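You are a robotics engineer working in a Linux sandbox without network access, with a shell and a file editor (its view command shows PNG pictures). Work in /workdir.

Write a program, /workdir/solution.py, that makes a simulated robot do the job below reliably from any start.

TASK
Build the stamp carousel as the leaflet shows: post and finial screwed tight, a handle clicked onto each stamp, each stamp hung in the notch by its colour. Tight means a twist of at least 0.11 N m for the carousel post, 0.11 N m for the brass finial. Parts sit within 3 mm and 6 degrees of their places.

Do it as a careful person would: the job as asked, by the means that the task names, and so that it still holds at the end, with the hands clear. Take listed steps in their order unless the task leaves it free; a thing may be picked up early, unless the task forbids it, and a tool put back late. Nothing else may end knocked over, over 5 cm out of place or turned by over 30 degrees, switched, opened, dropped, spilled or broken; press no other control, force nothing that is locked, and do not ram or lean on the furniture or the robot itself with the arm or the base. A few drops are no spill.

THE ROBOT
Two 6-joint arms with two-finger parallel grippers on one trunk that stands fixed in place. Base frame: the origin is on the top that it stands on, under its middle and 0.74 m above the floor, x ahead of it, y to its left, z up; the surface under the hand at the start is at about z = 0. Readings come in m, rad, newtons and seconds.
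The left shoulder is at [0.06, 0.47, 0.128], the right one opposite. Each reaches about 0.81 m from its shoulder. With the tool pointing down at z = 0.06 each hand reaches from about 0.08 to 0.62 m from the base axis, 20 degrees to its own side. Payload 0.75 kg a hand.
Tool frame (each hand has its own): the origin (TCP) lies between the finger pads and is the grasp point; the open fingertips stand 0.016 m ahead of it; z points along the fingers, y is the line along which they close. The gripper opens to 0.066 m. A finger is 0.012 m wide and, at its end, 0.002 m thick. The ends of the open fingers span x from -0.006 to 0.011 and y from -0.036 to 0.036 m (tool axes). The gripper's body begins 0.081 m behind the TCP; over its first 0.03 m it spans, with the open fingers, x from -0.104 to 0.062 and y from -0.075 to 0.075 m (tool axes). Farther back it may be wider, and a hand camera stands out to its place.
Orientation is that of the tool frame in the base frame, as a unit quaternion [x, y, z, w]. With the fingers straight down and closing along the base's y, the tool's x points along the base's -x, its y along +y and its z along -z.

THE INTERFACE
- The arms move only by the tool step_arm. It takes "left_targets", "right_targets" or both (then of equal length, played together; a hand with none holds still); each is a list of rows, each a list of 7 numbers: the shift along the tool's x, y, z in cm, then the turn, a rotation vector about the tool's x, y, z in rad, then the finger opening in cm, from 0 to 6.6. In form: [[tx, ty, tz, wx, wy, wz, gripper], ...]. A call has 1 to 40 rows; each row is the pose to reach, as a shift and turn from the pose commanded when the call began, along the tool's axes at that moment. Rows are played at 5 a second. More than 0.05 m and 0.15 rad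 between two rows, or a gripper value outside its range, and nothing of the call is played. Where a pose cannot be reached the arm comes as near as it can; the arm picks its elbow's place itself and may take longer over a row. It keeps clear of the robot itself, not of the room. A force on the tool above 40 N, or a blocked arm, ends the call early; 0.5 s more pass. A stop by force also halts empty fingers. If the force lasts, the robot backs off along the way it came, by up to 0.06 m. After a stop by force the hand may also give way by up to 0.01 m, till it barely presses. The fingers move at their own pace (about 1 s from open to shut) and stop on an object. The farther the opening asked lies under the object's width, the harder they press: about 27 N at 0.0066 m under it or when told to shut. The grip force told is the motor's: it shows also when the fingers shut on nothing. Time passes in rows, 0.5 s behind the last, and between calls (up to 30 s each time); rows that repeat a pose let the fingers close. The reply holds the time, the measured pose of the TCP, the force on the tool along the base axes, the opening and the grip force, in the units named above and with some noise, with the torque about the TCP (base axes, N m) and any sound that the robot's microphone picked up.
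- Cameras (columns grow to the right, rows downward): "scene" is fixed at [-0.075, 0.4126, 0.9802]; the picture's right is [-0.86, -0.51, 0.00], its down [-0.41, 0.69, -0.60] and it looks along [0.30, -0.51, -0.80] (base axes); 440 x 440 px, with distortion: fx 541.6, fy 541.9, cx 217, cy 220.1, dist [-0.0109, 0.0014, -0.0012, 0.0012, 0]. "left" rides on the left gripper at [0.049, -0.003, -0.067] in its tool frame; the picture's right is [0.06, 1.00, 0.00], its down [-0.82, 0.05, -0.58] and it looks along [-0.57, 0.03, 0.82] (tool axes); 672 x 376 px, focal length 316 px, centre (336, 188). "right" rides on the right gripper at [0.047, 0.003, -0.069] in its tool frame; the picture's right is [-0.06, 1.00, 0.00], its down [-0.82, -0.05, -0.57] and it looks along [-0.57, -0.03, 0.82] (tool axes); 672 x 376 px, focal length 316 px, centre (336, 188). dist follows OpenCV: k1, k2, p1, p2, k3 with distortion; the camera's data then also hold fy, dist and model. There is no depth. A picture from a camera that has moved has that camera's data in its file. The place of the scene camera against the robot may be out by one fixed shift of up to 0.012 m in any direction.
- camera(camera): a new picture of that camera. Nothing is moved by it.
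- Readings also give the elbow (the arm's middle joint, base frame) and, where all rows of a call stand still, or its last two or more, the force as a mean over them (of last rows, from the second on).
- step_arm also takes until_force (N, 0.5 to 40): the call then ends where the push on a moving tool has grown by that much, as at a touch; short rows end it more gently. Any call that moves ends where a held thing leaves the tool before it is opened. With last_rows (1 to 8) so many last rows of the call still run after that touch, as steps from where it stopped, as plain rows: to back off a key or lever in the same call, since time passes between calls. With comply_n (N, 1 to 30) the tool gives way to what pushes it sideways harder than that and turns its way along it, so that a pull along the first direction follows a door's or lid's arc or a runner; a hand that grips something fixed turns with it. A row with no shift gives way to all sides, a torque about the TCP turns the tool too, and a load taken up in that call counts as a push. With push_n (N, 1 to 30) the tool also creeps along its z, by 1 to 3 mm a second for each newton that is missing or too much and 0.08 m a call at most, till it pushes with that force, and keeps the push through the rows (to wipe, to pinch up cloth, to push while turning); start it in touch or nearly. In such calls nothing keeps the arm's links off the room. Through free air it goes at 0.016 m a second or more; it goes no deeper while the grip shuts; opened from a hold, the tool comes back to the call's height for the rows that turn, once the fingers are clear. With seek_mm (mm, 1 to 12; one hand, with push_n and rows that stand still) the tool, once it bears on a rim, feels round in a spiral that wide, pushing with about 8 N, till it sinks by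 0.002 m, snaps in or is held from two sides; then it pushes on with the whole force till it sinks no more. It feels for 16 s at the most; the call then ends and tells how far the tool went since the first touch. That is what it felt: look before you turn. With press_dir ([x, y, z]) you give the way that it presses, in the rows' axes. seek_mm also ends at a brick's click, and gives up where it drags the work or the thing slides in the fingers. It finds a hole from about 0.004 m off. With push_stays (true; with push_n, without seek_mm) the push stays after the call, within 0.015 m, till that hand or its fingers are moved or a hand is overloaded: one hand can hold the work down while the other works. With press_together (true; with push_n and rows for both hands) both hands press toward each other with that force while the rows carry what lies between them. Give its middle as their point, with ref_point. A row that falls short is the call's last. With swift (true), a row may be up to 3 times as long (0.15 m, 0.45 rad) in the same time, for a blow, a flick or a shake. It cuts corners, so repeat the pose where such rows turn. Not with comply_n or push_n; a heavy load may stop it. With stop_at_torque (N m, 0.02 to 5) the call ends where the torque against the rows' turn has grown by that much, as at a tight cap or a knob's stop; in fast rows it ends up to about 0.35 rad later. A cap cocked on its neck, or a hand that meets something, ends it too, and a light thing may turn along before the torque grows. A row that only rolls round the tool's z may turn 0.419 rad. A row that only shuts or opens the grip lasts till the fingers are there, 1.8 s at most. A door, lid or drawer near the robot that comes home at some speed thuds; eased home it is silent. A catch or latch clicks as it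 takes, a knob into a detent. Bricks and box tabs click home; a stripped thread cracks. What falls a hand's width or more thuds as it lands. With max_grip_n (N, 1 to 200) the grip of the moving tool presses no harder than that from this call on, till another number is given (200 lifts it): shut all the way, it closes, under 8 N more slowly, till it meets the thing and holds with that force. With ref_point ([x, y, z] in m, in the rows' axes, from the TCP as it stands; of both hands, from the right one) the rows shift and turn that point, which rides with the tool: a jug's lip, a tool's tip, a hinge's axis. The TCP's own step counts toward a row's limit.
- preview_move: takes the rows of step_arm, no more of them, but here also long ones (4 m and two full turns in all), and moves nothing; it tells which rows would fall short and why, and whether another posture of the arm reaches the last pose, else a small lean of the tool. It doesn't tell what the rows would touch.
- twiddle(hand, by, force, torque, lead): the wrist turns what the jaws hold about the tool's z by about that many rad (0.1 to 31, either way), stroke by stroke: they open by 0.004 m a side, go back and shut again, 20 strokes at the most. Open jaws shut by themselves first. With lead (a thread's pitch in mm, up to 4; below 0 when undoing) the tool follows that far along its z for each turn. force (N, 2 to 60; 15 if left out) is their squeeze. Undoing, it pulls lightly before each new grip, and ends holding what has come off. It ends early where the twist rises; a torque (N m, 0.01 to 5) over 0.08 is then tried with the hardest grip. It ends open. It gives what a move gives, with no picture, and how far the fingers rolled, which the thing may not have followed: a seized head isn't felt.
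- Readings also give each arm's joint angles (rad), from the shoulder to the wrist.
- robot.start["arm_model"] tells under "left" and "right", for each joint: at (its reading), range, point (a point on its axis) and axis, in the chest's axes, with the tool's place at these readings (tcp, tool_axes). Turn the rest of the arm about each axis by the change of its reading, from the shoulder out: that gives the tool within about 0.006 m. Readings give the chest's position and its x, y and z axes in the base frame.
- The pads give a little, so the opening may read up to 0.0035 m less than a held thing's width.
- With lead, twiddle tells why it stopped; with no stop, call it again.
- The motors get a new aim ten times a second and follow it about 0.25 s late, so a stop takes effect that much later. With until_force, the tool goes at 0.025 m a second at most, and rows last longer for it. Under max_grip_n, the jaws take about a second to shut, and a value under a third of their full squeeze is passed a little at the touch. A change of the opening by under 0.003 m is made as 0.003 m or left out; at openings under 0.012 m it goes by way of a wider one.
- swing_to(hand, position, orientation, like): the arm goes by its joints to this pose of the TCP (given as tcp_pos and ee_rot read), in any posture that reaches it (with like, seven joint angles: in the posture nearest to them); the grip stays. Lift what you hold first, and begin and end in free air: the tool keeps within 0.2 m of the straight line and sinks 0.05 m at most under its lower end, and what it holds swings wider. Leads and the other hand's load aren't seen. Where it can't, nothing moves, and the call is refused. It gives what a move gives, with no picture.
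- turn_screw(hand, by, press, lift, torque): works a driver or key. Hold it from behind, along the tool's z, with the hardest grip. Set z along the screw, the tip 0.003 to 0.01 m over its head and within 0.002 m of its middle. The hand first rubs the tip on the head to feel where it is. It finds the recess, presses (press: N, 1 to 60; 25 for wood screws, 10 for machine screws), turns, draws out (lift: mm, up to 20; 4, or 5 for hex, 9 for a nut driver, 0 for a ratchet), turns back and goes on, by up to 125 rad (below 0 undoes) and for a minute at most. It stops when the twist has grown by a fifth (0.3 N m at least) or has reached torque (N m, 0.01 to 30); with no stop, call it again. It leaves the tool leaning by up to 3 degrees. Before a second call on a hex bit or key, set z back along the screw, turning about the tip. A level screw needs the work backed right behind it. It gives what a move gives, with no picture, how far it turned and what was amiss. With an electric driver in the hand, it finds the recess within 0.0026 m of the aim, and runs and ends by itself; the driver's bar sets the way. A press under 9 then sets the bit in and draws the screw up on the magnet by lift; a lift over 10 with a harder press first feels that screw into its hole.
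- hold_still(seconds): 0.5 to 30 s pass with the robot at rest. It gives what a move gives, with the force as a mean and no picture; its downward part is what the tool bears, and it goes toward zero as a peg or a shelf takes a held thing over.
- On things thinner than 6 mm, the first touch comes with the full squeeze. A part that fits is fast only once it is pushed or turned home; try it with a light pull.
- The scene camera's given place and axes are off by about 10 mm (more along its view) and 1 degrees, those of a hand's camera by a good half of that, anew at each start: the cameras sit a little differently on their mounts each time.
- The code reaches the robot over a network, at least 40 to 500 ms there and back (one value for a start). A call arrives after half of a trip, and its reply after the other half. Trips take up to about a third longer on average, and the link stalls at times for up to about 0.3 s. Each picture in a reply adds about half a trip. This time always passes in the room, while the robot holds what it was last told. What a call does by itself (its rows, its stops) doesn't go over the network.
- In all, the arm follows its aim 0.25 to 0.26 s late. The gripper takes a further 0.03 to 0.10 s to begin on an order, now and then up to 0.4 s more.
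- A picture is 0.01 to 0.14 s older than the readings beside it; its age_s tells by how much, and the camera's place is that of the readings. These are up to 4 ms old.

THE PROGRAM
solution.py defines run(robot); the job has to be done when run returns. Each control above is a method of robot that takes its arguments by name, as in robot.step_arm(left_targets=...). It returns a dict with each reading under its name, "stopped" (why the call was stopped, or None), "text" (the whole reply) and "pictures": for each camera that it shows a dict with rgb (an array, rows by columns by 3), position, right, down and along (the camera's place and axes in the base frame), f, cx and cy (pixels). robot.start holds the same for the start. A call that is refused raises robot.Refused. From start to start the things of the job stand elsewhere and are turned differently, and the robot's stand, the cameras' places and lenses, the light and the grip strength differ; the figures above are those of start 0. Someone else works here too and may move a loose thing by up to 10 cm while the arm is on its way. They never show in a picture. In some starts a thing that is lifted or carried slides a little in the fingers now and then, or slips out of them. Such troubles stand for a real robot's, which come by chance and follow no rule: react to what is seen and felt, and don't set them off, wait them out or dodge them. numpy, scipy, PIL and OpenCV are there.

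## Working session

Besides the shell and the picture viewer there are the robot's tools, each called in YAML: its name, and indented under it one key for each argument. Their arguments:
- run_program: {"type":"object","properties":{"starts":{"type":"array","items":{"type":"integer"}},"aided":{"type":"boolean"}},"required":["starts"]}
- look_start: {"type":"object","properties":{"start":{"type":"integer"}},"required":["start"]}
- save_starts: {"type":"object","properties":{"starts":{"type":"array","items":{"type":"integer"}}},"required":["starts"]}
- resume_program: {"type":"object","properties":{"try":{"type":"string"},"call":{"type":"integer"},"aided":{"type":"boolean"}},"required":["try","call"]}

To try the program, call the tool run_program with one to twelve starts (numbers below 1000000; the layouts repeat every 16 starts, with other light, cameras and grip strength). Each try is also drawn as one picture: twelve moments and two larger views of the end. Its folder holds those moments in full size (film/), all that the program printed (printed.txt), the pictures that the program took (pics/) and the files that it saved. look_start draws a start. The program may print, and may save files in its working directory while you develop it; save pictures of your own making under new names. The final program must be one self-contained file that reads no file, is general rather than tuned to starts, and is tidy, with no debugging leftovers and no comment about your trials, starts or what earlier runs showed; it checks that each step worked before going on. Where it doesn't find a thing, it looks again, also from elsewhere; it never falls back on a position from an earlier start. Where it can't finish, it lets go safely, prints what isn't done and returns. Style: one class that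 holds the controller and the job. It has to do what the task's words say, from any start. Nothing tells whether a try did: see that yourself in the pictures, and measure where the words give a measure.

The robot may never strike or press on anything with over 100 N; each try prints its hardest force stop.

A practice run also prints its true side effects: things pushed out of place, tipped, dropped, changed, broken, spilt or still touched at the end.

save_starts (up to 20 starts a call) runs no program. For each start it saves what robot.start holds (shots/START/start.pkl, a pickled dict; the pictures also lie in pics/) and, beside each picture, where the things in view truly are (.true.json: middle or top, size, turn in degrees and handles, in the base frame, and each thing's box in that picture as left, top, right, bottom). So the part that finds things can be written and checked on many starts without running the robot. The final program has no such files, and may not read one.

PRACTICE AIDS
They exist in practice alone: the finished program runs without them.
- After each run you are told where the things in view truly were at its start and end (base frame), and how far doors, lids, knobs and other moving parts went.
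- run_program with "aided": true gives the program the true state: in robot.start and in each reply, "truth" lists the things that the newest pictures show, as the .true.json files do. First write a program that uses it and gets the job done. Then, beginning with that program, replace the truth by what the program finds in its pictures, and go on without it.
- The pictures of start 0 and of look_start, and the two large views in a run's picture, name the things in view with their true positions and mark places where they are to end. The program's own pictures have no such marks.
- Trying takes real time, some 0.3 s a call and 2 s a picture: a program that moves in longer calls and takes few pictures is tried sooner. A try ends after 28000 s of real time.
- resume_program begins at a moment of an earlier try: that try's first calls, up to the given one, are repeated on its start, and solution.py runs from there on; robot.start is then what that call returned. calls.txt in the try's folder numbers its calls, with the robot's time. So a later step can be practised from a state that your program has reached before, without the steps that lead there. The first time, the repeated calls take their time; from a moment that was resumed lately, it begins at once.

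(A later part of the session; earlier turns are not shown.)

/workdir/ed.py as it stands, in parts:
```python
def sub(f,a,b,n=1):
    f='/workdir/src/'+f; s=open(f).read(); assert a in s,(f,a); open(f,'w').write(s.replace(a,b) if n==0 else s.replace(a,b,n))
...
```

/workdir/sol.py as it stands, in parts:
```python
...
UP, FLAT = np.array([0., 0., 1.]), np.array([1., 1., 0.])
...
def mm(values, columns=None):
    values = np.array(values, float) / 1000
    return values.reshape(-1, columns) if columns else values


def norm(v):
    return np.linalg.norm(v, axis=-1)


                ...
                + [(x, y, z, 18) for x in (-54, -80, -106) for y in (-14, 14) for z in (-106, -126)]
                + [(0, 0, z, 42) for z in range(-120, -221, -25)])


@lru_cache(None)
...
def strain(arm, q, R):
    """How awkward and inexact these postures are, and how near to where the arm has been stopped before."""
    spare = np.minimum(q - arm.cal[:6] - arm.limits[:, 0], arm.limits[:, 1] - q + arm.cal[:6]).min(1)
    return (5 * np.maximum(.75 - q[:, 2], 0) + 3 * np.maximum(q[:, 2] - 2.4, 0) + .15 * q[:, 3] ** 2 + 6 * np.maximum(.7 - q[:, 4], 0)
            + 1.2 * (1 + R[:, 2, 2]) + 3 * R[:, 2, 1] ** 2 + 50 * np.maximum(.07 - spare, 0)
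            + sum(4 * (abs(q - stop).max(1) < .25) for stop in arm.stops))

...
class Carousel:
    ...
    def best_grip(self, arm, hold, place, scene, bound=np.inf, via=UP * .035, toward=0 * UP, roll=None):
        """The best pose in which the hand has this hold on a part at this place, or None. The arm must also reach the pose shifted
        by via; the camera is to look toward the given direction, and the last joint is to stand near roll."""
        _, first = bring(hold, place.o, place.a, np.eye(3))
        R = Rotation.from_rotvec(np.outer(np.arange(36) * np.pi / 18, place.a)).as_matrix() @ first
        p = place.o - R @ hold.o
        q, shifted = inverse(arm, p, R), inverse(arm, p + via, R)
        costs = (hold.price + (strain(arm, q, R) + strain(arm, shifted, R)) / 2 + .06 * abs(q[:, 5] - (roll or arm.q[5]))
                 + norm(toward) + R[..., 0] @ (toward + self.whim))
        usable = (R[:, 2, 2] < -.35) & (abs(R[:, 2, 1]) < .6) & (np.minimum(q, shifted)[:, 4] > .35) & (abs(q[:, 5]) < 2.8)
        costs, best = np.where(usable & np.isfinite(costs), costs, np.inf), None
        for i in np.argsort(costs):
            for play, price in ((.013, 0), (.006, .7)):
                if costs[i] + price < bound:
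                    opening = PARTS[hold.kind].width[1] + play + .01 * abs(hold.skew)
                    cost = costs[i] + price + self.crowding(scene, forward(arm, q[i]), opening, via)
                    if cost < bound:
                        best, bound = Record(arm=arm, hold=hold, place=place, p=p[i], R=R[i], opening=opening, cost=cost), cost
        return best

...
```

```bash
cd /workdir && cat q20.py && cat src/l_hand.py
```

```text
from rp import *
import glob,sys
rows=[]
for run in sys.argv[1:]:
    R=Run(run); c=R.state(50); best=[]
    for i,(n,k,r) in enumerate(R.L):
        if n!='step_arm' or 'right_targets' not in k: continue
        c.read(r); a=c.right; ch=forward(a,a.q); P=ch.p+HAND_BALLS[:,:3]@ch.R.T
        d=norm((P-a.shoulder)*FLAT)-HAND_BALLS[:,3]; j=d.argmin()
        fail="robot's body" in r['text']
        if d[j]<.104 or fail: best.append((not fail,d[j],i,HAND_BALLS[j,:3]*1e3,P[j,2],a.q.copy()))
    best.sort(key=lambda b:b[:2])
    for b in [b for b in best if not b[0]]+[b for b in best if b[0]][:2]: print(run[4:],b[2],'ok' if b[0] else 'FAIL',f'd{b[1]*1e3:.0f} z{b[4]*1e3:.0f}',b[3].astype(int).tolist(),b[5].round(2).tolist())
    # ---- handling

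    def pick(self, grip, height=.025):
        """Looks at a part from close by, takes it as planned and lifts it a little."""
        arm, hold, thing, model = grip.arm, grip.hold, grip.place, PARTS[grip.hold.kind]
        self.use(arm)
        arm.opening, p, R = grip.opening, grip.p, grip.R
        lift = way_out(arm, p, R) * max(.03, top_of(thing) - (p + R[:, 2] * .016)[2] + .014)
        back = next((back for back in (.02, .01) if solve(arm, p + lift - R[:, 2] * back, R) is not None), 0)
        self.go(arm, p + lift - R[:, 2] * back, R)
        for _ in range(3):
            found = self.spot(self.keep(self.snap(arm)), thing)
            shift = core_of(found) - (grip.p + grip.R @ core_of(hold))
            if norm(shift) > .012 or found.a @ grip.R @ hold.a < .95:
                raise Trouble(f'the {thing.kind} has been moved')
            origin, axis = (core_of(found) * FLAT + UP * thing.o[2], UP) if thing.a[2] > .999 else (found.o, found.a)
            (p, R), before = bring(hold, origin, axis, grip.R), p
            if solve(arm, p, R) is None or solve(arm, p + lift, R) is None:
                p, R = grip.p + shift, grip.R
            self.settle(arm, p + lift, R, .0015, 2)
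            if norm(p - before) < .004:
                break
        if all(self.settle(arm, p, R, .0015, tries, .012) @ unit(lift) > .004 for tries in (3, 1)):
            raise Trouble(f'the fingers do not get down round the {thing.kind}')
        self.grip(arm, 0)
        if not model.width[0] < arm.width < model.width[1] + .01 * abs(hold.skew):
            raise Trouble(f'the fingers have missed the {thing.kind}')
        now = true_chain(arm, arm.q)
        point, axis = (origin + axis * model.grasp[0] - now.p) @ now.R * [1, 0, 1], axis @ now.R
        axis = unit(axis * [1, 0, 1]) if hold.skew else axis
        arm.held = Record(kind=thing.kind, thing=thing, o=point - axis * model.grasp[0], a=axis, skew=0, price=0, retreat=None)
        arm.held.first = Record(**vars(arm.held))
        loose, thing.o = thing.seat is None, NOWHERE
        self.forget(thing)
        if loose and self.anchor is self.wheel:
            self.draw_out(arm)
        self.rise(arm, height, .012)
        if thing.block and loose:
            self.check_stamp(arm, found)

    def draw_out(self, arm):
        """Draws what the hand has taken out from under the wheel, if it lies there."""
        now, middle = true_chain(arm, arm.q), self.wheel.o * FLAT + UP * .018
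        depth = .082 - solid_distance(middle[None], solids_of(in_room(hold, now) for hold in self.load(arm)))[0]
        if depth > 0:
            self.line(arm, now.p + unit((now.p - middle) * FLAT) * depth + UP * .006, now.R, .012)

    def check_stamp(self, arm, before):
        """Makes sure that the block has come up with its handle."""
        view, handle = self.snap(arm), arm.held.thing
        held, block = in_room(arm.held, view.chain), handle.block
        lifted, left = (fit([view], [block_of(place, block.kind)], [.002] * 3 + [.03] * 3, solids_of([held]), (8, 5, 3, 2))
                        for place in (held, before))
        if left and left.score > max(.5, lifted.score if lifted else 0):
            handle.block, block.done = None, False
            self.put(block, left.o, left.a)
            raise Trouble(f'the handle has come off the {block.kind} block')
        self.measure_hold(view)

    def held_height(self, arm):
        return in_room(arm.held, true_chain(arm, arm.q)).o[2]

    def lower(self, arm, floor, step=.004):
        """Lowers the tool in short steps till it has sunk to this height or sinks no more; tells by how much it fell short."""
        now = start = true_chain(arm, arm.q)
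        while now.p[2] > floor + .001:
            before = now.p[2]
            self.line(arm, start.p * FLAT + UP * max(before - step, floor - .001), start.R, touching=True)
            now = true_chain(arm, arm.q)
            if before - now.p[2] < .0009:
                break
        return now.p[2] - floor

    def lower_held(self, arm, height):
        """The same for the bottom of the part in the hand."""
        return self.lower(arm, true_chain(arm, arm.q).p[2] + height - self.held_height(arm))

    def release(self, arm, opening, place=None):
        """Stops pressing, lets go and lifts the fingers off the part; tells where that was."""
        now = true_chain(arm, arm.q)
        place, arm.held = place or in_room(arm.held, now), None
        self.press(arm, 0)
        self.grip(arm, opening)
        self.rise(arm, max(.035, top_of(place) - (now.p + now.R[:, 2] * .016)[2] + .018), .015)
        return place

    def set_down(self, arm, standing):
        """Sets what the hand holds on a free place, standing or lying as asked; failing that in any other way."""
        ways = [True] if arm.held.kind in ('foot', 'wheel') else [standing, not standing]
        if not any(self.place_held(arm, way) for way in ways):
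            self.let_go(arm)

    def place_held(self, arm, standing):
        hold, thing, scene = arm.held, arm.held.thing, self.scene()
        places = self.free_places(hold.kind, BLOCK_TOP if thing.block else 0, standing, scene)
        for _ in range(3):
            grip = self.squeezed(self.best_place, arm, hold, places, scene)
            if not grip:
                break
            self.go(arm, grip.p + UP * .02, grip.R)
            self.measure_hold(self.snap(arm))
            p, R = bring(hold, grip.place.o, grip.place.a, grip.R)
            swing, q = norm(rotvec(R @ grip.R.T)), solve(arm, p, R)
            if q is None and swing < .1:
                p, R, q = grip.p, grip.R, solve(arm, grip.p, grip.R)
            if q is not None and swing < .4 and self.gaps(scene, true_chain(arm, q), hand_balls(40)).min() > -.003:
                self.settle(arm, p + UP * .003, R, .0015, 2, .012)
                if self.lower(arm, p[2] - .002) < .008:
                    place = self.release(arm, grip.opening)
                    self.put(thing, place.o * FLAT + UP * grip.place.o[2], grip.place.a)
                    self.keep(self.snap(arm))
                    return True
                self.rise(arm, .03)
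                places = [place for place in places if norm(place.o - grip.place.o) > .05]
        return False

    def let_go(self, arm):
        """Lowers what the hand holds to the mat just as it hangs."""
        cells = CELLS[::5, ::5].reshape(-1, 3)
        room = np.minimum(self.room_at(cells, self.scene()), PARTS[arm.held.kind].core[0] + .06)
        poses = (solve(arm, cell + UP * .11, facing(heading(cell - arm.shoulder)))
                 for cell in cells[np.argsort(norm(cells - [.28, -.08, 0]) - 10 * room)])
        self.travel(arm, next(q for q in poses if q is not None))
        self.lower(arm, .02)
        raise Trouble(f'the {self.release(arm, .05).kind} could not be set down as planned')

    def relocate(self, things):
        """Moves one of these like things to where the right arm can go on with it."""
        move = self.squeezed(self.best_move, things)
        if not move:
            raise Trouble(f'no {things[0].kind} can be taken where it is')
        self.pick(move[0])
        self.set_down(move[0].arm, move[1])

    def fetch(self, things):
        """Takes one of these like things from above with the right hand, after standing it within reach if need be."""
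        for _ in range(4):
            grips = [self.top_grip(thing, 3) for thing in things if upright(thing)]
            if any(grips):
                return self.pick(min(filter(None, grips), key=lambda grip: grip.cost))
            self.relocate(things)
        raise Trouble(f'no {things[0].kind} could be stood up within reach')

    # ---- fitting

    def grip_over(self, hold, base):
        """The pose in which the right hand has a part over the pin that it goes onto."""
        rim, rest, _ = FITS[hold.kind]
        over = Record(o=base.o * FLAT + UP * (rim + .016), a=UP)
        grip = self.best_grip(self.right, hold, over, self.scene(), via=UP * (rest - rim - .016), roll=-2 * (hold.kind in PITCH))
        if not grip:
            raise Trouble(f'the {hold.kind} cannot be brought over the {base.kind}')
        return grip.p, grip.R

    def align(self, locate, ledge):
        """Brings the part in the right hand just above this height, over the point that locate finds in a picture."""
        arm = self.right
        for clearance in (.008, .004, .003, .003, .003):
            view = self.snap(arm)
            held, target = self.check_hold(view), locate(view) * FLAT
            if norm(held.o * FLAT - target) < .0006 and held.o[2] < ledge + .006:
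                break
            self.line(arm, *bring(arm.held, target + UP * (ledge + clearance), UP, view.chain.R))

    def insert(self, base):
        """Puts the part in the right hand onto the pin that stands on this base."""
        arm, hold = self.right, self.right.held
        (rim, rest, _), over = FITS[hold.kind], self.grip_over(hold, base)
        self.go(arm, *over)
        hold.retreat = over
        for offset in SPIRAL * .0012:
            self.align(lambda view: core_of(self.spot(view, base)) + offset, rim)
            self.lower_held(arm, rest - .001)
            if self.measure_hold(self.snap(arm)).o[2] < rest + .003:
                return
            self.rise(arm, rim + .006 - self.held_height(arm), .01)
        raise Trouble(f'the {hold.kind} does not go onto the {base.kind}')

    def thread_wheel(self, tip, R):
        """Lowers the wheel onto the post, which it hides, and feels round where it is caught on the tip or the shoulder."""
        arm, (top, rest, _) = self.right, FITS['wheel']
        over, ledge, offsets = bring(arm.held, tip * FLAT + UP * (top + .016), UP, R), top, list(SPIRAL * .0035)
        self.go(arm, *over)
        arm.held.retreat = over
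        while offsets:
            aim = tip + offsets.pop(0)
            self.align(lambda view: aim, ledge)
            self.lower_held(arm, rest - .011)
            if rest + .005 < self.held_height(arm) < top - .005:
                self.wiggle(arm, .002)
                self.lower_held(arm, rest - .011)
            held = self.measure_hold(self.snap(arm))
            if held.o[2] < rest - .007:
                break
            if held.o[2] < rest + .003:
                return
            if held.o[2] < ledge - .006:
                ledge, tip, offsets = held.o[2], held.o, list(SPIRAL[1:] * .0018)
            self.rise(arm, ledge + .005 - self.held_height(arm), .01)
        raise Trouble('the wheel does not go onto the post')

    def ungrip(self, thing):
        """Opens the fingers round post or finial. The post's collar may jam in the fork of a finger unless the hand sinks off it."""
        if thing is self.post:
            self.bear_down(self.right)
        else:
            self.press(self.right, 0)
        self.grip(self.right, PARTS[thing.kind].width[1] + .01)

    def regrip(self, thing, roll):
        """Takes a new grip on a part that sits on the carousel's axis, and presses it down so that the foot stays still."""
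        arm, model = self.right, PARTS[thing.kind]
        self.ungrip(thing)
        self.roll(arm, roll - arm.q[5])
        view = self.keep(self.snap(arm))
        origin = self.spot(view, self.anchor).o * FLAT + UP * (FITS[thing.kind][2] + .001)
        p, R = bring(hold_of(thing.kind), origin, UP, view.chain.R)
        for _ in range(2):
            self.settle(arm, p, R, .0015)
            self.grip(arm, 0)
            if model.width[0] < arm.width < model.width[1]:
                return self.bear_down(arm)
            self.grip(arm, model.width[1] + .01)
            p = p + UP * .002
        raise Trouble(f'the fingers have missed the {thing.kind}')

    def bear_down(self, arm):
        now = true_chain(arm, arm.q)
        self.line(arm, now.p - UP * .003, now.R, touching=True)

    def tighten(self, thing):
        """Turns a part on in small steps with a fresh grip; tells whether the twist rose well above what counts as tight."""
        self.regrip(thing, .5)
        firm = 0
        for step in range(20):
            self.roll(self.right, .06 if firm else .1, step=.035)
            torque = self.reply['right_torque'][2]
            firm += torque > .16
            if firm > 8 or firm > 1 and torque > .24:
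                return True
            if step > 6 and torque < .11:
                break
        return False

    def screw(self, thing):
        """Turns a part stroke by stroke till it is tight."""
        arm, (_, rest, home), lead = self.right, FITS[thing.kind], PITCH[thing.kind] / (2 * np.pi)
        turned = 0.
        for _ in range(24):
            if arm.q[5] > 2 or arm.opening:
                self.regrip(thing, -2.75)
            before = arm.q[5]
            stop = self.roll(arm, 2.75 - before, (2.75 - before) * lead, stop_at_torque=.13)
            turned += arm.q[5] - before
            if (stop or self.reply['right_torque'][2] > .11) and self.tighten(thing):
                return self.ungrip(thing)
            if turned * lead > 2.5 * (rest - home):
                break
        raise Trouble(f'the {thing.kind} does not get tight')

    def click(self, handle):
        """Presses a handle that stands on its block home with the shut fingers."""
        arm, tips = self.right, Record(kind='handle', o=mm([3.5, 0, 16 + 56]), a=-UP, skew=0, price=0)
        grip = self.best_grip(arm, tips, handle, self.scene(handle, handle.block))
        if not grip:
            return self.relocate([handle])
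        self.use(arm)
        arm.opening = grip.opening
        self.go(arm, grip.p + UP * .018, grip.R)
        found = self.spot(self.keep(self.snap(arm)), handle)
        p, R = bring(tips, (found.o + found.a * .05) * FLAT + UP * BLOCK_TOP, UP, grip.R)
        self.grip(arm, 0)
        self.settle(arm, p + UP * .004, R)
        self.lower(arm, p[2] - .001)
        for force in (10, 15, 20, 25, 29):
            self.press(arm, force - 4, force, force)
            if 'snap' in str(self.reply.get('heard')):
                break
        self.press(arm, force / 2, 0)
        self.rise(arm, .02)
        handle.block.done = True

    def notch(self, handle, radius, wheel):
        """Where a stamp's handle hovers, this far out, on its way into the notch of its colour."""
        outward = unit(rot_z(self.wheel_yaw) @ notch_of(handle.block.kind) * FLAT)
        return Record(kind='handle', o=wheel.o * FLAT + outward * radius + UP * (NOTCH[2] + HOVER), a=UP, outward=outward)

    def notch_grip(self, handle, hold):
        entry = self.notch(handle, .1, self.wheel)
        return self.best_grip(self.right, hold, entry, self.scene(handle, handle.block), via=entry.outward * -.04, toward=entry.outward * -.8)

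    def slide_in(self, handle):
        """Guides the neck of the stamp in the right hand to the end of its notch, and there down to just above the wheel."""
        arm, hold = self.right, self.right.held
        for leeway in np.arange(14) * .0001:
            view = self.snap(arm)
            held, wheel = self.check_hold(view), self.spot(view, self.wheel)
            entry, R = self.notch(handle, .1, wheel), view.chain.R
            neck = held.o + held.a * .03 - wheel.o
            radius, aside = neck @ entry.outward, abs(cross(entry.outward, neck)[2])
            if aside > .025:
                raise Trouble('the wheel has been turned')
            hold.retreat = view.chain.p + entry.outward * max(.105 - radius, 0) + UP * np.clip(entry.o[2] - held.o[2], 0, HOVER), R
            if radius < .084 and held.a[2] < .96:
                raise Trouble('the stamp has caught on the wheel')
            spare = min(held.o[2] - NOTCH[2] - .001, view.chain.p[2] + (hand_balls(23)[:, :3] @ R[2]).min() - LIP)
            if radius < NOTCH[0] + .0002 + leeway and aside < .002 and abs(spare - .001) < .0012 + leeway:
                return
            ready = radius < .078 or radius < .088 and aside < .0012 and abs(held.o[2] - entry.o[2]) < .002
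            goal = max(radius - .016, NOTCH[0] - .001) if ready else max(radius - .012, .085)
            height = held.o[2] - spare + .0005 if radius < .062 else entry.o[2]
            self.line(arm, *bring(hold, self.notch(handle, goal, wheel).o * FLAT + UP * height, UP, R), .007, goal < .07)
        raise Trouble('the stamp does not go into its notch')
```

```bash
cd /workdir && cat > /tmp/e.py <<'EOF'
from ed import *
sub('i_plan.py', """        costs = (hold.price + (strain(arm, q, R) + strain(arm, shifted, R)) / 2 + .06 * abs(q[:, 5] - (roll or arm.q[5]))
                 + norm(toward) + R[..., 0] @ (toward + self.whim))
""", """        off_base = norm((p[:, None] + RAIL_CORNERS @ R.transpose(0, 2, 1) - arm.shoulder) * FLAT).min(1)
        costs = (hold.price + (strain(arm, q, R) + strain(arm, shifted, R)) / 2 + .06 * abs(q[:, 5] - (roll or arm.q[5]))
                 + norm(toward) + R[..., 0] @ (toward + self.whim) + 100 * np.maximum(.122 - off_base, 0))
""")
sub('e_world.py', """                + [(0, 0, z, 42) for z in range(-120, -221, -25)])
""", """                + [(0, 0, z, 42) for z in range(-120, -221, -25)])
RAIL_CORNERS = mm([(x, y, -98) for x in (-23, 23) for y in (-66, 66)])
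""")
EOF
PYTHONPATH=. python3 /tmp/e.py && python3 lint.py && python3 mk.py "c.patience = 14; c.run()" && grep -n "truth" sol.py | head; ls runs | tail -14; W=170 bash lg.sh runs/040_76 600 640 2>/dev/null | tail -30
```

```text
unused globals set()
missing attrs set() unused set()
long lines [] 2049
038_start67
039_start67
040_start76
040_start77
040_start78
040_start79
040_start80
040_start81
040_start82
040_start83
040_start84
040_start85
040_start86
040_start87
```

```bash
cd /workdir && cat src/k_look.py && cat lg.sh
```

```text
    # ---- looking again

    def keep(self, view):
        """Adds a picture to the calibration and brings the places of the things in it up to date."""
        seen = []
        for thing in self.things:
            found = thing.spot and self.refit(view, thing, .005, (10, 6, 3, 2))
            if plain(found):
                self.note(view, thing, found)
                seen.append(thing)
        self.views.append(Record(arm=view.arm, q=view.q, load=view.load, sightings=view.sightings, chain=view.chain, eye=view.eye, R=view.R))
        self.adjust((6, 3))
        place_camera(view)
        for thing in seen:
            found = self.refit(view, thing, .005, (10, 6, 3, 2))
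            if plain(found, .6) and (norm(found.moved[:2]) > .0015 + .006 * norm(found.o - view.eye) or norm(cross(found.a, thing.a)) > .1):
                del view.sightings[thing.spot.index]
                self.note(view, self.put(thing, found.o, found.a), found)
        return view

    def spot(self, view, thing):
        """The thing as this picture shows it, also if it has shifted a little."""
        for leeway, reaches, least in ((.003, (8, 5, 3, 2), .5), (.01, (24, 14, 8, 4, 2, 2), .7)):
            found = self.refit(view, thing, leeway, reaches)
            if found and found.score > least:
                if thing.spot and norm(found.moved[:2]) > (.004 if thing is self.wheel else .008):
                    self.put(thing, found.o, found.a)
                return found
        self.doubts.append((thing.kind, core_of(thing)))
        raise Trouble(f'the {thing.kind} is not where it was')

    def need(self, *things):
        if not all(thing.known for thing in things):
            raise Trouble(f"the {' and the '.join(thing.kind for thing in things if not thing.known)} cannot be found")

    def tour(self, twist=0.):
        """Pictures of the whole table, by one arm after the other."""
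        views = []
        for arm in self.arms:
            self.use(arm)
            arm.opening = OPEN
            for goal in (station(arm, pose, twist) for pose in SURVEY[arm.name]):
                if goal is not None:
                    self.travel(arm, goal)
                    views.append(self.snap(arm))
        return views

    def shows(self, views, thing):
        """Whether one of these pictures shows a thing where it should be."""
        fits = (self.refit(view, thing, .005, (8, 5, 3, 2)) for view in sorted(views, key=lambda view: norm(view.eye - thing.o)))
        return any(plain(found, .6) and norm(found.moved[:3]) < .008 for found in fits)

    def check_seat(self, views, thing, seat):
        """Notes whether a part sits on the carousel, as it also may after slipping from the hand."""
        votes, weights = [thing.seat is not None], [.1]
        self.forget(thing)
        place = Record(kind=thing.kind, o=self.anchor.o * FLAT + rot_z(self.wheel_yaw) @ seat, a=UP, block=thing.block)
        for found in filter(None, (self.refit(view, place, .005, (8, 5, 3, 2)) for view in views)):
            votes.append(found.score * (norm(found.moved[:3]) < .008))
            weights.append(found.shown * (found.shown > .2))
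        if np.average(votes, weights=weights) > .6:
            self.seat(thing, seat)
        else:
            thing.done = False

    def review(self):
        """Looks over the table again, each time from other angles: drops what is not where it was and finds what is missing."""
        views = [self.keep(view) for view in self.tour((0, .6, -.6)[self.reviews % 3])]
        self.reviews += 1
        for view in views:
            place_camera(view)
        for thing in self.things:
            if thing.spot and (self.doubted(thing) or not self.shows(views, thing)):
                self.forget(thing)
        self.find(self.anchor.kind, views)
        if self.anchor.known and self.shows(views, self.anchor):
            fitted = [(thing, UP * FITS[thing.kind][1:].mean()) for thing, base in zip(self.parts[1:4], self.parts)
                      if base.done and not thing.done and thing is not self.anchor]
            for thing, seat in fitted + [(handle, notch_of(handle.block.kind)) for handle in self.handles if handle.block]:
                if not thing.spot:
                    self.check_seat(views, thing, seat)
        for handle in self.handles:
            if handle.block and not handle.known and handle.seat is None:
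                if handle.block.done:
                    self.find_stamp(views, handle)
                else:
                    handle.block = None
        self.take_stock(views)
        for thing in self.missing():
            if thing is not self.anchor:
                thing.o = NOWHERE
        self.map_clutter(views)

    def measure_hold(self, view):
        """Finds how the part sits in the hand, also if it has slid or swung, and tells where that puts it in the room."""
        hold, chain = view.arm.held, view.chain
        frame, expected, block = np.kron(np.eye(2), chain.R), in_room(hold.first, chain), hold.thing.block

        def fitted(place, spread, reaches):
            if hold.kind == 'wheel':
                return fit_wheel(view, place, frame * np.square([.003, .001, .003, .03, .1, .3]) @ frame.T, solids_of([]), 14, 0)
            pieces = [place, block_of(place, block.kind)] if block else [place]
            return fit([view], pieces, frame * np.square(spread) @ frame.T, self.others(), reaches)

        def merit(result):
            """By the length of the outline that lies on edges; where two rims cover each other it counts once."""
            pixels = np.concatenate([t.pixels for t in result.traces])
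            crowd = np.exp(-(norm(pixels[:, None] - pixels) / 6) ** 2).sum(1)
            return ((result.sharp - .4) / crowd).sum() * (1 - .15 * norm(result.a - expected.a))

        tries = (fitted(expected, [.002, .001, .001, .015, .04, .01], reaches) for reaches in ((4, 2, 2), (12, 7, 4, 2, 2)))
        found = max(filter(None, tries), key=merit, default=None)
        if not found or found.sharp.mean() < .7 or abs(found.moved @ frame)[2] > .0015:
            grasp, aside = expected.o + expected.a * PARTS[hold.kind].grasp[0], cross(chain.R[:, 1], expected.a)
            starts = [shifted(expected, grasp, np.r_[UP * slide, chain.R[:, 1] * swing + aside * twist])
                      for slide, twist in SLIPS[:None if hold.kind == 'handle' else 5] for swing in (0, .3, -.3, .6, -.6, 1, -1, 1.4, -1.4)]
            tries = (fitted(start, [.004, .001, .005, .1, .2, .1], (20, 12, 7, 4, 2, 2)) for start in starts)
            slid = max((result for result in tries if result and result.sharp.mean() > .65), key=merit, default=None)
            if slid and (not found or merit(slid) > 1.1 * merit(found)):
                found, hold.first = slid, Record(kind=hold.kind, o=(slid.o - chain.p) @ chain.R, a=slid.a @ chain.R)
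        hold.seen = bool(found and found.sharp.mean() > .4)
        if hold.seen:
            hold.o, hold.a = (found.o - chain.p) @ chain.R, found.a @ chain.R
        return in_room(hold, chain)

    def check_hold(self, view):
        """The same, for work that cannot go on by a guess."""
        held = self.measure_hold(view)
        if not view.arm.held.seen:
            raise Trouble(f'the {held.kind} cannot be made out in the hand')
        return held

# lg.sh run a b [exclude regex]
awk -v a=$2 -v b=$3 '{n=$1; if (substr(n,1,1)=="#") {sub("#","",n); cur=n+0}; if (cur>=a && cur<=b) print}' runs/$1/trace.log | grep -v "${4:-put }" | cut -c1-${W:-190}
```

```bash
cd /workdir && for r in 76 77 78 79 80 81 82 83 84 85 86 87; do echo "$r: $(grep -h Trouble runs/040_start$r/printed.txt | cut -c10-70 | tr '\n' '|')"; done; W=170 bash lg.sh 040_start76 620 632 | tail -20; W=170 bash lg.sh 040_start83 705 716 | tail -20;  W=170 bash lg.sh 040_start85 585 594 | tail -20
```

```text
76: ble: the finial is not where it was|ble: the fingers have missed the handle|
77: 
78: ble: the green is not where it was|
79: le: the green is not where it was|
80: ble: the pink is not where it was|
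81: 
82: ble: the finial is not where it was|
83: ble: the handle is not where it was|ble: the handle has been moved|
84: ble: the right arm was stopped: out of reach|ble: the right arm was stopped: out of reach|ble: the right arm was stopped: out of reach|ble: the handle has slipped out of the hand|ble: the wheel is not where it was|
85: ble: the handle is not where it was|
86: 
87: 
        #621 t963 release R 50.0 -> purple[ 190.1 -230.4   -1.4]
    #622 t963 relocate [handle[ 467.7 -114.1    8.6]a[ 98.3  14.7  10.6],handle[431.8  -7.7  18.9]a[ 77.1  63.2   7.9]]
      #622 t963 pick L handle[431.8  -7.7  18.9]a[ 77.1  63.2   7.9] lean-66 skew0 price1.2 c3.2 open40
        #625 t974 spot  handle[431.5  -7.5  18.9]a[ 76.9  63.4   8. ] -> handle[431.   -7.4  19.2]a[ 76.5  63.8   9.2]s0.87/1.0
        #626 t976 settle L [ 463.9   31.2   64.6]  1.5 2 -> [-0.5  0.1 -0.9]
        #629 t980 settle L [ 467.9   26.1   33.9]  1.5 3 12.0 -> [ 1.4 -1.2  4.3]
Trouble: the fingers have missed the handle
#630 t982 free_hands 
#632 t985 review 
      #705 t901 measure_hold  -> handle[ 299.  -140.3   74.4] in hand [ 3.4  0.1  8.5] w23.4 
      #705 t901 spot  wheel[ 353.8 -181.5   96. ] -> wheel[ 353.2 -181.3   96.4]s0.97/2.9
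      #707 t902 measure_hold  -> handle[ 307.5 -146.1   73.8] in hand [ 3.2  0.   8.7] w23.4 
      #707 t902 spot  wheel[ 353.8 -181.5   96. ] -> wheel[ 353.4 -181.2   96.1]s0.98/2.0
      #709 t903 measure_hold  -> handle[ 307.7 -147.6   70.2] in hand [ 3.1  0.   8.8] w23.4 
      #709 t903 spot  wheel[ 353.8 -181.5   96. ] -> wheel[ 353.3 -181.5   96.3]s0.96/2.0
      #710 t904 press R 0 -> [ 310.4 -149.3  121.7] F[-0.4, -0.3, -1.7]
    #712 t907 release R 37.0 -> handle[ 307.7 -147.6   70.2]
      #713 t907 spot  wheel[ 353.8 -181.5   96. ] -> wheel[ 353.6 -181.4   96.2]s0.93/4.4
    #713 t907 check_notches [] -> yaw -97.1 gre:1 blu:1[ 0.3 -0.6 -0. ]s0.95/0.1 red:1[-0.5  0.1 -0. ]s1.00/0.3 yel:1[-0.2 -0.5 -0. ]s0.99/0.3 pur:1[ 0.6 -1.1 -0. ]s0.97/
#713 t907 add_stamp pink[ 474.8 -157.3   -0.2]
  #713 t907 make_stamp pink[ 474.8 -157.3   -0.2]
    #713 t907 relocate [handle[505.9  -5.   20.6]a[ 34.6 -91.8 -19.2]]
      #713 t907 pick R handle[505.9  -5.   20.6]a[ 34.6 -91.8 -19.2] lean-90 skew0 price1.2 c10.2 open33
Trouble: the handle is not where it was
#715 t916 free_hands 
      #585 t844 measure_hold  -> handle[ 425.1 -116.5   74.8] in hand [ 4.  -0.1  6.6] w23.4 
      #585 t844 spot  wheel[ 371.  -135.9   96. ] -> wheel[ 371.1 -135.9   97.4]s0.84/2.0
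      #587 t845 measure_hold  -> handle[ 424.7 -115.1   72.1] in hand [ 3.9 -0.   6.7] w23.4 
      #587 t845 spot  wheel[ 371.  -135.9   96. ] -> wheel[ 371.2 -135.5   98.1]s0.91/2.2
      #588 t846 press R 0 -> [ 420.7 -116.4  121. ] F[-1.0, -0.1, -1.7]
    #590 t849 release R 37.0 -> handle[ 424.7 -115.1   72.1]
      #591 t849 spot  wheel[ 370.9 -135.9   96.1] -> wheel[ 371.  -135.7   97. ]s0.88/4.2
    #591 t849 check_notches [] -> yaw -159.4 gre:1[-0.3  0.4  0. ]s0.93/0.3 yel:1 blu:1[-1.  -0.4  0. ]s0.98/0.9 red:1[-0.9 -0.1 -0. ]s1.00/0.3 TRUE yel r56 t-0 z-47 tilt
#591 t849 add_stamp purple[ 485.4 -151.9   -0.1]
  #591 t849 make_stamp purple[ 485.4 -151.9   -0.1]
    #591 t849 relocate [handle[ 365.9   77.9   14. ]a[ 53.9 -82.   19.2],handle[ 505.7  131.7   20.2]a[-53.5 -84.4   5. ]]
      #591 t849 pick R handle[ 505.7  131.7   20.2]a[-53.5 -84.4   5. ] lean45 skew0 price0.0 c2.0 open40
Trouble: the handle is not where it was
#593 t859 free_hands 
```

```bash
cd /workdir && cat src/c_parts.py
```

```text
# --------------------------------------------------------------------------------------------------------------- the parts

# Hue in degrees, chroma and brightness of each material, as: none below, full from, full up to, none above.
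PAINT = {'red': ((-10, -3, 13, 19), (.12, .3, 9, 9), (40, 80, 999, 999)),
         'yellow': ((46, 52, 64, 74), (.16, .4, 9, 9), (70, 140, 999, 999)),
         'green': ((85, 105, 145, 160), (.25, .4, 9, 9), (25, 50, 999, 999)),
         'blue': ((190, 203, 232, 245), (.12, .3, 9, 9), (30, 60, 999, 999)),
         'purple': ((-105, -92, -55, -42), (.1, .28, 9, 9), (30, 60, 999, 999)),
         'pink': ((-62, -45, 12, 26), (.0, .06, .75, .95), (30, 60, 999, 999)),
         'brass': ((32, 39, 57, 66), (.45, .8, 9, 9), (20, 40, 999, 999)),
         'beech': ((29, 36, 58, 66), (.14, .26, .95, 1.2), (60, 110, 999, 999)),
         'walnut': ((10, 17, 29, 35), (.18, .36, 1.2, 1.5), (12, 25, 180, 230)),
         'rubber': ((-14, -6, 14, 22), (.3, .55, 9, 9), (10, 20, 999, 999)),
         'black': ((-120, -100, 70, 95), (-1, 0, .32, .45), (-1, 0, 115, 210))}
MAT = -.015 + .18j    # the mat's tint in neutral light
COLOURS = ('red', 'yellow', 'green', 'blue', 'purple', 'pink')    # the leaflet's order, anticlockwise round the wheel
BOARD_TOP, BLOCK_TOP = .010, .0197
# Heights above the table at which a part meets the pin that it goes onto, comes to rest on it, and ends when it is home.
FITS = {'post': mm([38, 31.2, 26]), 'wheel': mm([132, 96, 96]), 'finial': mm([132, 126.5, 120]), 'handle': mm([29, 20.7, 19.7])}
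PITCH = {'post': .00125, 'finial': .001}
DOT = mm([34, 0, 6])                       # where the middle of a colour dot lies on the wheel
NOTCH = mm([58, 0, 66.8])                  # where the handle of a hung stamp stands, from the foot's middle
HOVER = .008                               # how far above that it slides in
LIP = .105                                 # the fingertips stay this high, or they catch the wheel's raised edge as they open
# How a part may have moved in the fingers: by sliding up or down; a handle, with its round head, also by turning aside.
SLIPS = [(0, 0), (-.005, 0), (-.01, 0), (.007, 0), (.014, 0), (0, .3), (0, -.3), (0, .6), (0, -.6)]
SPIRAL = np.array([0 * UP] * 2 + [level(angle) for angle in np.radians([0, 120, 240, 60, 180, 300])])    # where a fit is tried


def part(paint, profile, solids, core, rests, grasp, width, trim=()):
    """Lengths in mm, angles in degrees.
    profile: radius and height of its outline; solids: radius, bottom and top of the cylinders that stand for it;
    core: radius and height of its thickest piece; rests: height of the core and tilt in the ways that it may come to rest;
    grasp: the height at which it is taken from above, from the side, and where on the pads (x, and back from the tips);
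    width: least and most opening when held; trim: other materials, each with the heights between which it lies."""
    solids = mm(solids, 3)
    probes = [(r, level(a), z) for r, low, high in solids if r > .004 for z in np.linspace(low, high, int((high - low) / .016) + 3)[1:-1]
              for a in np.linspace(0, 2 * np.pi, max(6, int(r / .003)), endpoint=False)]
    rims = [r * level(a) + UP * z for r, low, high in solids for z in (low, high) for a in np.linspace(0, 6.28, 4 + int(r / .004))[1:]]
    return Record(paint=paint, profile=mm(profile, 2), solids=solids, core=mm(core), grasp=mm(grasp), width=mm(width),
                  trim=trim, length=max(high for r, _, high in solids if r > .004),
                  rests=[(z / 1000, np.radians(tilt)) for z, tilt in rests], rims=np.array(rims),
                  inside=np.array([way * r * .7 + UP * z for r, way, z in probes]),
                  outside=np.array([way * (r * 1.15 + .005) + UP * z for r, way, z in probes]))


PARTS = {
    'foot': part('black', [0, 0, 60, 0, 60, 6, 58, 7.5, 15.5, 15, 12, 26, 4, 26, 4, 37, 3, 38, 0, 38],
                 [60, 0, 8, 38, 8, 13, 14, 13, 26, 4, 26, 38], (45, 9), [(9, 0)], (33.5, 33.5, 3, 5), (3.5, 10)),
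    'post': part('brass', [0, 0, 12, 0, 12, 14, 9, 14, 9, 66, 13, 66, 13, 70, 5, 70, 5, 93, 4, 94, 3, 94, 3, 105, 2, 106, 0, 106],
                 [12, 0, 14, 9, 14, 66, 13, 66, 70, 4.5, 70, 106], (11, 50), [(50, 0), (12.5, 89)], (51, 42, 1, 6), (16, 25)),
    'wheel': part('beech', [0, 0, 75.3, 0, 75.3, 8, 15, 8, 15, 24, 0, 24],
                  [75, 0, 8, 15, 8, 24], (55, 6), [(6, 0)], (17, 17, 2.5, 6), (25, 31)),
    'finial': part('brass', [0, 0, 12.4, 0, 12.4, 11.5, 10.8, 18, 6.7, 23, 1.5, 27, 0, 27],
                   [12.4, 0, 18, 7, 18, 27], (12.4, 11), [(11, 0), (12.4, 90)], (9, 8, 1.5, 5.5), (20, 26)),
    'handle': part('walnut', [0, 0, 10, 0, 10, 11, 4.5, 16, 4.5, 35.2, 11.8, 35.2, 12.5, 39.6, 12.5, 46.8, 10.1, 52, 4.3, 56, 0, 56],
                   [10, 0, 13, 4.5, 13, 35, 12.5, 35, 54], (12.5, 44),
                   [(44, 0), (54, 0), (63.7, 0), (12.5, 86), (22.5, 86), (12.5, 100), (22.5, 72), (12, 180)], (43.2, 43.2, 3, 6.5), (17, 27)),
    **{colour: part(colour, [0, 0, 17, 0, 17, 3, 18, 3, 18, 19, 17, 19.7, 3.5, 19.7, 3.5, 28.3, 2.5, 29.4, 0, 29.4],
                    [18, 0, 19.7, 3.5, 19.7, 29], (18, 12), [(12, 0), (22, 0), (18, 90), (16, 145), (17, 180)], (11.5, 11, 3, 7), (31, 37),
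                    [('rubber', -1, 2.9), ('beech', 19.8, 30)]) for colour in COLOURS},
    **{kind: Record(paint=paint, profile=mm(profile, 2), solids=mm(solids, 3), core=mm(core), trim=())
       for kind, paint, profile, solids, core in [
           ('rim', 'beech', [0, 0, 75.3, 0, 75.3, 8, 0, 8], [], (55, 4)),
           ('hub', 'beech', [0, 6, 15, 6, 15, 24, 0, 24], [15, 6, 24], (15, 6)),
           *((colour + ' dot', colour, [0, -.01, 8, -.01, 8, 0, 0, 0], [], (8, 0)) for colour in COLOURS)]}}


def ramp(x, knots):
    return np.clip(np.minimum((x - knots[0]) / (knots[1] - knots[0]), (knots[3] - x) / (knots[3] - knots[2] + 1e-6)), 0, 1)


def tint(rgb):
    """The colour apart from its brightness, as a complex number."""
    logs = np.log(rgb.astype(np.float32) + 6)
    return logs[..., 0] - (logs[..., 1] + logs[..., 2]) / 2 + .866j * (logs[..., 1] - logs[..., 2])


def shades(rgb):
    """Hue in degrees, chroma and brightness."""
    colour = tint(rgb)
    return np.angle(colour, deg=True), abs(colour), np.maximum(np.maximum(rgb[..., 0], rgb[..., 1]), rgb[..., 2]).astype(np.float32)


def likeness(paint, rgb, leeway=0):
    """How well these pixels fit a material, from 0 to 1. Dark ones, which take on the hue of what lies near, are given leeway."""
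    hues, chromas, values = PAINT[paint]
    hue, chroma, value = shades(rgb)
    middle = (hues[1] + hues[2]) / 2
    off = (hue - middle + 180) % 360 - 180
    by_hue = ramp(middle + off - np.sign(off) * np.minimum(abs(off), leeway * ramp(value, (-1, 0, 100, 170))), hues)
    if paint == 'black':
        by_hue = np.maximum(by_hue, np.clip(2 - chroma / .06, 0, 1))
    return by_hue * ramp(chroma, chromas) * ramp(value, values)


def mat_tint(views, low=0, high=255):
    """The tint of the mat where it is about this bright in these pictures."""
    cells = [project(view, CELLS[::4, ::4].reshape(-1, 3)) for view in views]
    rgb = np.concatenate([sample(view.image, p)[in_view(view, p)] for view, p in zip(views, cells)])
    tints = tint(rgb)
    green = tints[((tints * np.exp(-2.1j)).real > .04) & (low <= rgb[:, 1]) & (rgb[:, 1] <= high)]
    return np.median(green.real) + 1j * np.median(green.imag) if len(green) > 50 else MAT


def white_balance(cast):
    """A table of levels that takes this colour cast out of a picture and leaves full white as it is."""
    levels, gains = np.arange(256.)[:, None], np.exp(-2 / 3 * (cast * np.exp(-2j * np.pi / 3 * np.arange(3))).real)
    return np.minimum(levels * gains ** (1 - (levels / 255) ** 12), 255).round().astype(np.uint8)[None]


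def bare(arm, rgb):
    """Whether these pixels show the mat, by its tint in this arm's camera."""
    change = (tint(rgb) - arm.mat) * np.exp(-2.1j)
    return (change.real > -.065) & (abs(change) < .2)


def solids_of(things):
    """Rows of base point, axis, radius and length."""
    rows = [(*(thing.o + thing.a * low), *thing.a, r, high - low) for thing in things for r, low, high in PARTS[thing.kind].solids]
    return np.array(rows).reshape(-1, 8)


def core_of(thing):
    return thing.o + thing.a * PARTS[thing.kind].core[1]


def top_of(thing):
    return thing.o[2] + (PARTS[thing.kind].rims @ turning(UP, thing.a)[2]).max()


def notch_of(colour):
    return rot_z(COLOURS.index(colour) * np.pi / 3) @ NOTCH


def upright(thing):
    return thing.a[2] > .97


def solid_distance(points, solids):
    """The distance of each point from the nearest of these cylinders."""
    if not len(solids):
        return np.full(len(points), 1.)
    base, axis, radius, length = solids[:, :3], solids[:, 3:6], solids[:, 6], solids[:, 7]
    along = points @ axis.T - (base * axis).sum(1)
    squared = (points ** 2).sum(1)[:, None] - 2 * points @ base.T + (base ** 2).sum(1)
    out, over = np.sqrt(np.maximum(squared - along ** 2, 0)) - radius, abs(along - length / 2) - length / 2
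    return np.where((out > 0) & (over > 0), np.hypot(out, over), np.maximum(out, over)).min(1)


def box_distance(points, box):
    excess = abs((points - box.centre) @ box.axes) - box.half
    return norm(np.maximum(excess, 0)) + np.minimum(excess.max(1), 0)


def hidden(points, eye, solids, margin=.001):
    """Whether one of these cylinders stands between each point and the eye."""
    base, axis, radius, length = solids[:, :3], solids[:, 3:6], solids[:, 6] + margin, solids[:, 7]
    sight = eye - points
    along, rate = points @ axis.T - (base * axis).sum(1), sight @ axis.T + 1e-12
    a = (sight ** 2).sum(1)[:, None] - rate ** 2 + 1e-12
    b = (points * sight).sum(1)[:, None] - sight @ base.T - along * rate
    c = (points ** 2).sum(1)[:, None] - 2 * points @ base.T + (base ** 2).sum(1) - along ** 2 - radius ** 2
    root = np.sqrt(np.maximum(b * b - a * c, 0))
    bottom, top = -along / rate, (length - along) / rate
    enter = np.maximum(np.maximum((-b - root) / a, np.minimum(bottom, top)), .02)
    return (enter < np.minimum(np.minimum((-b + root) / a, np.maximum(bottom, top)), 1)).any(1)
```

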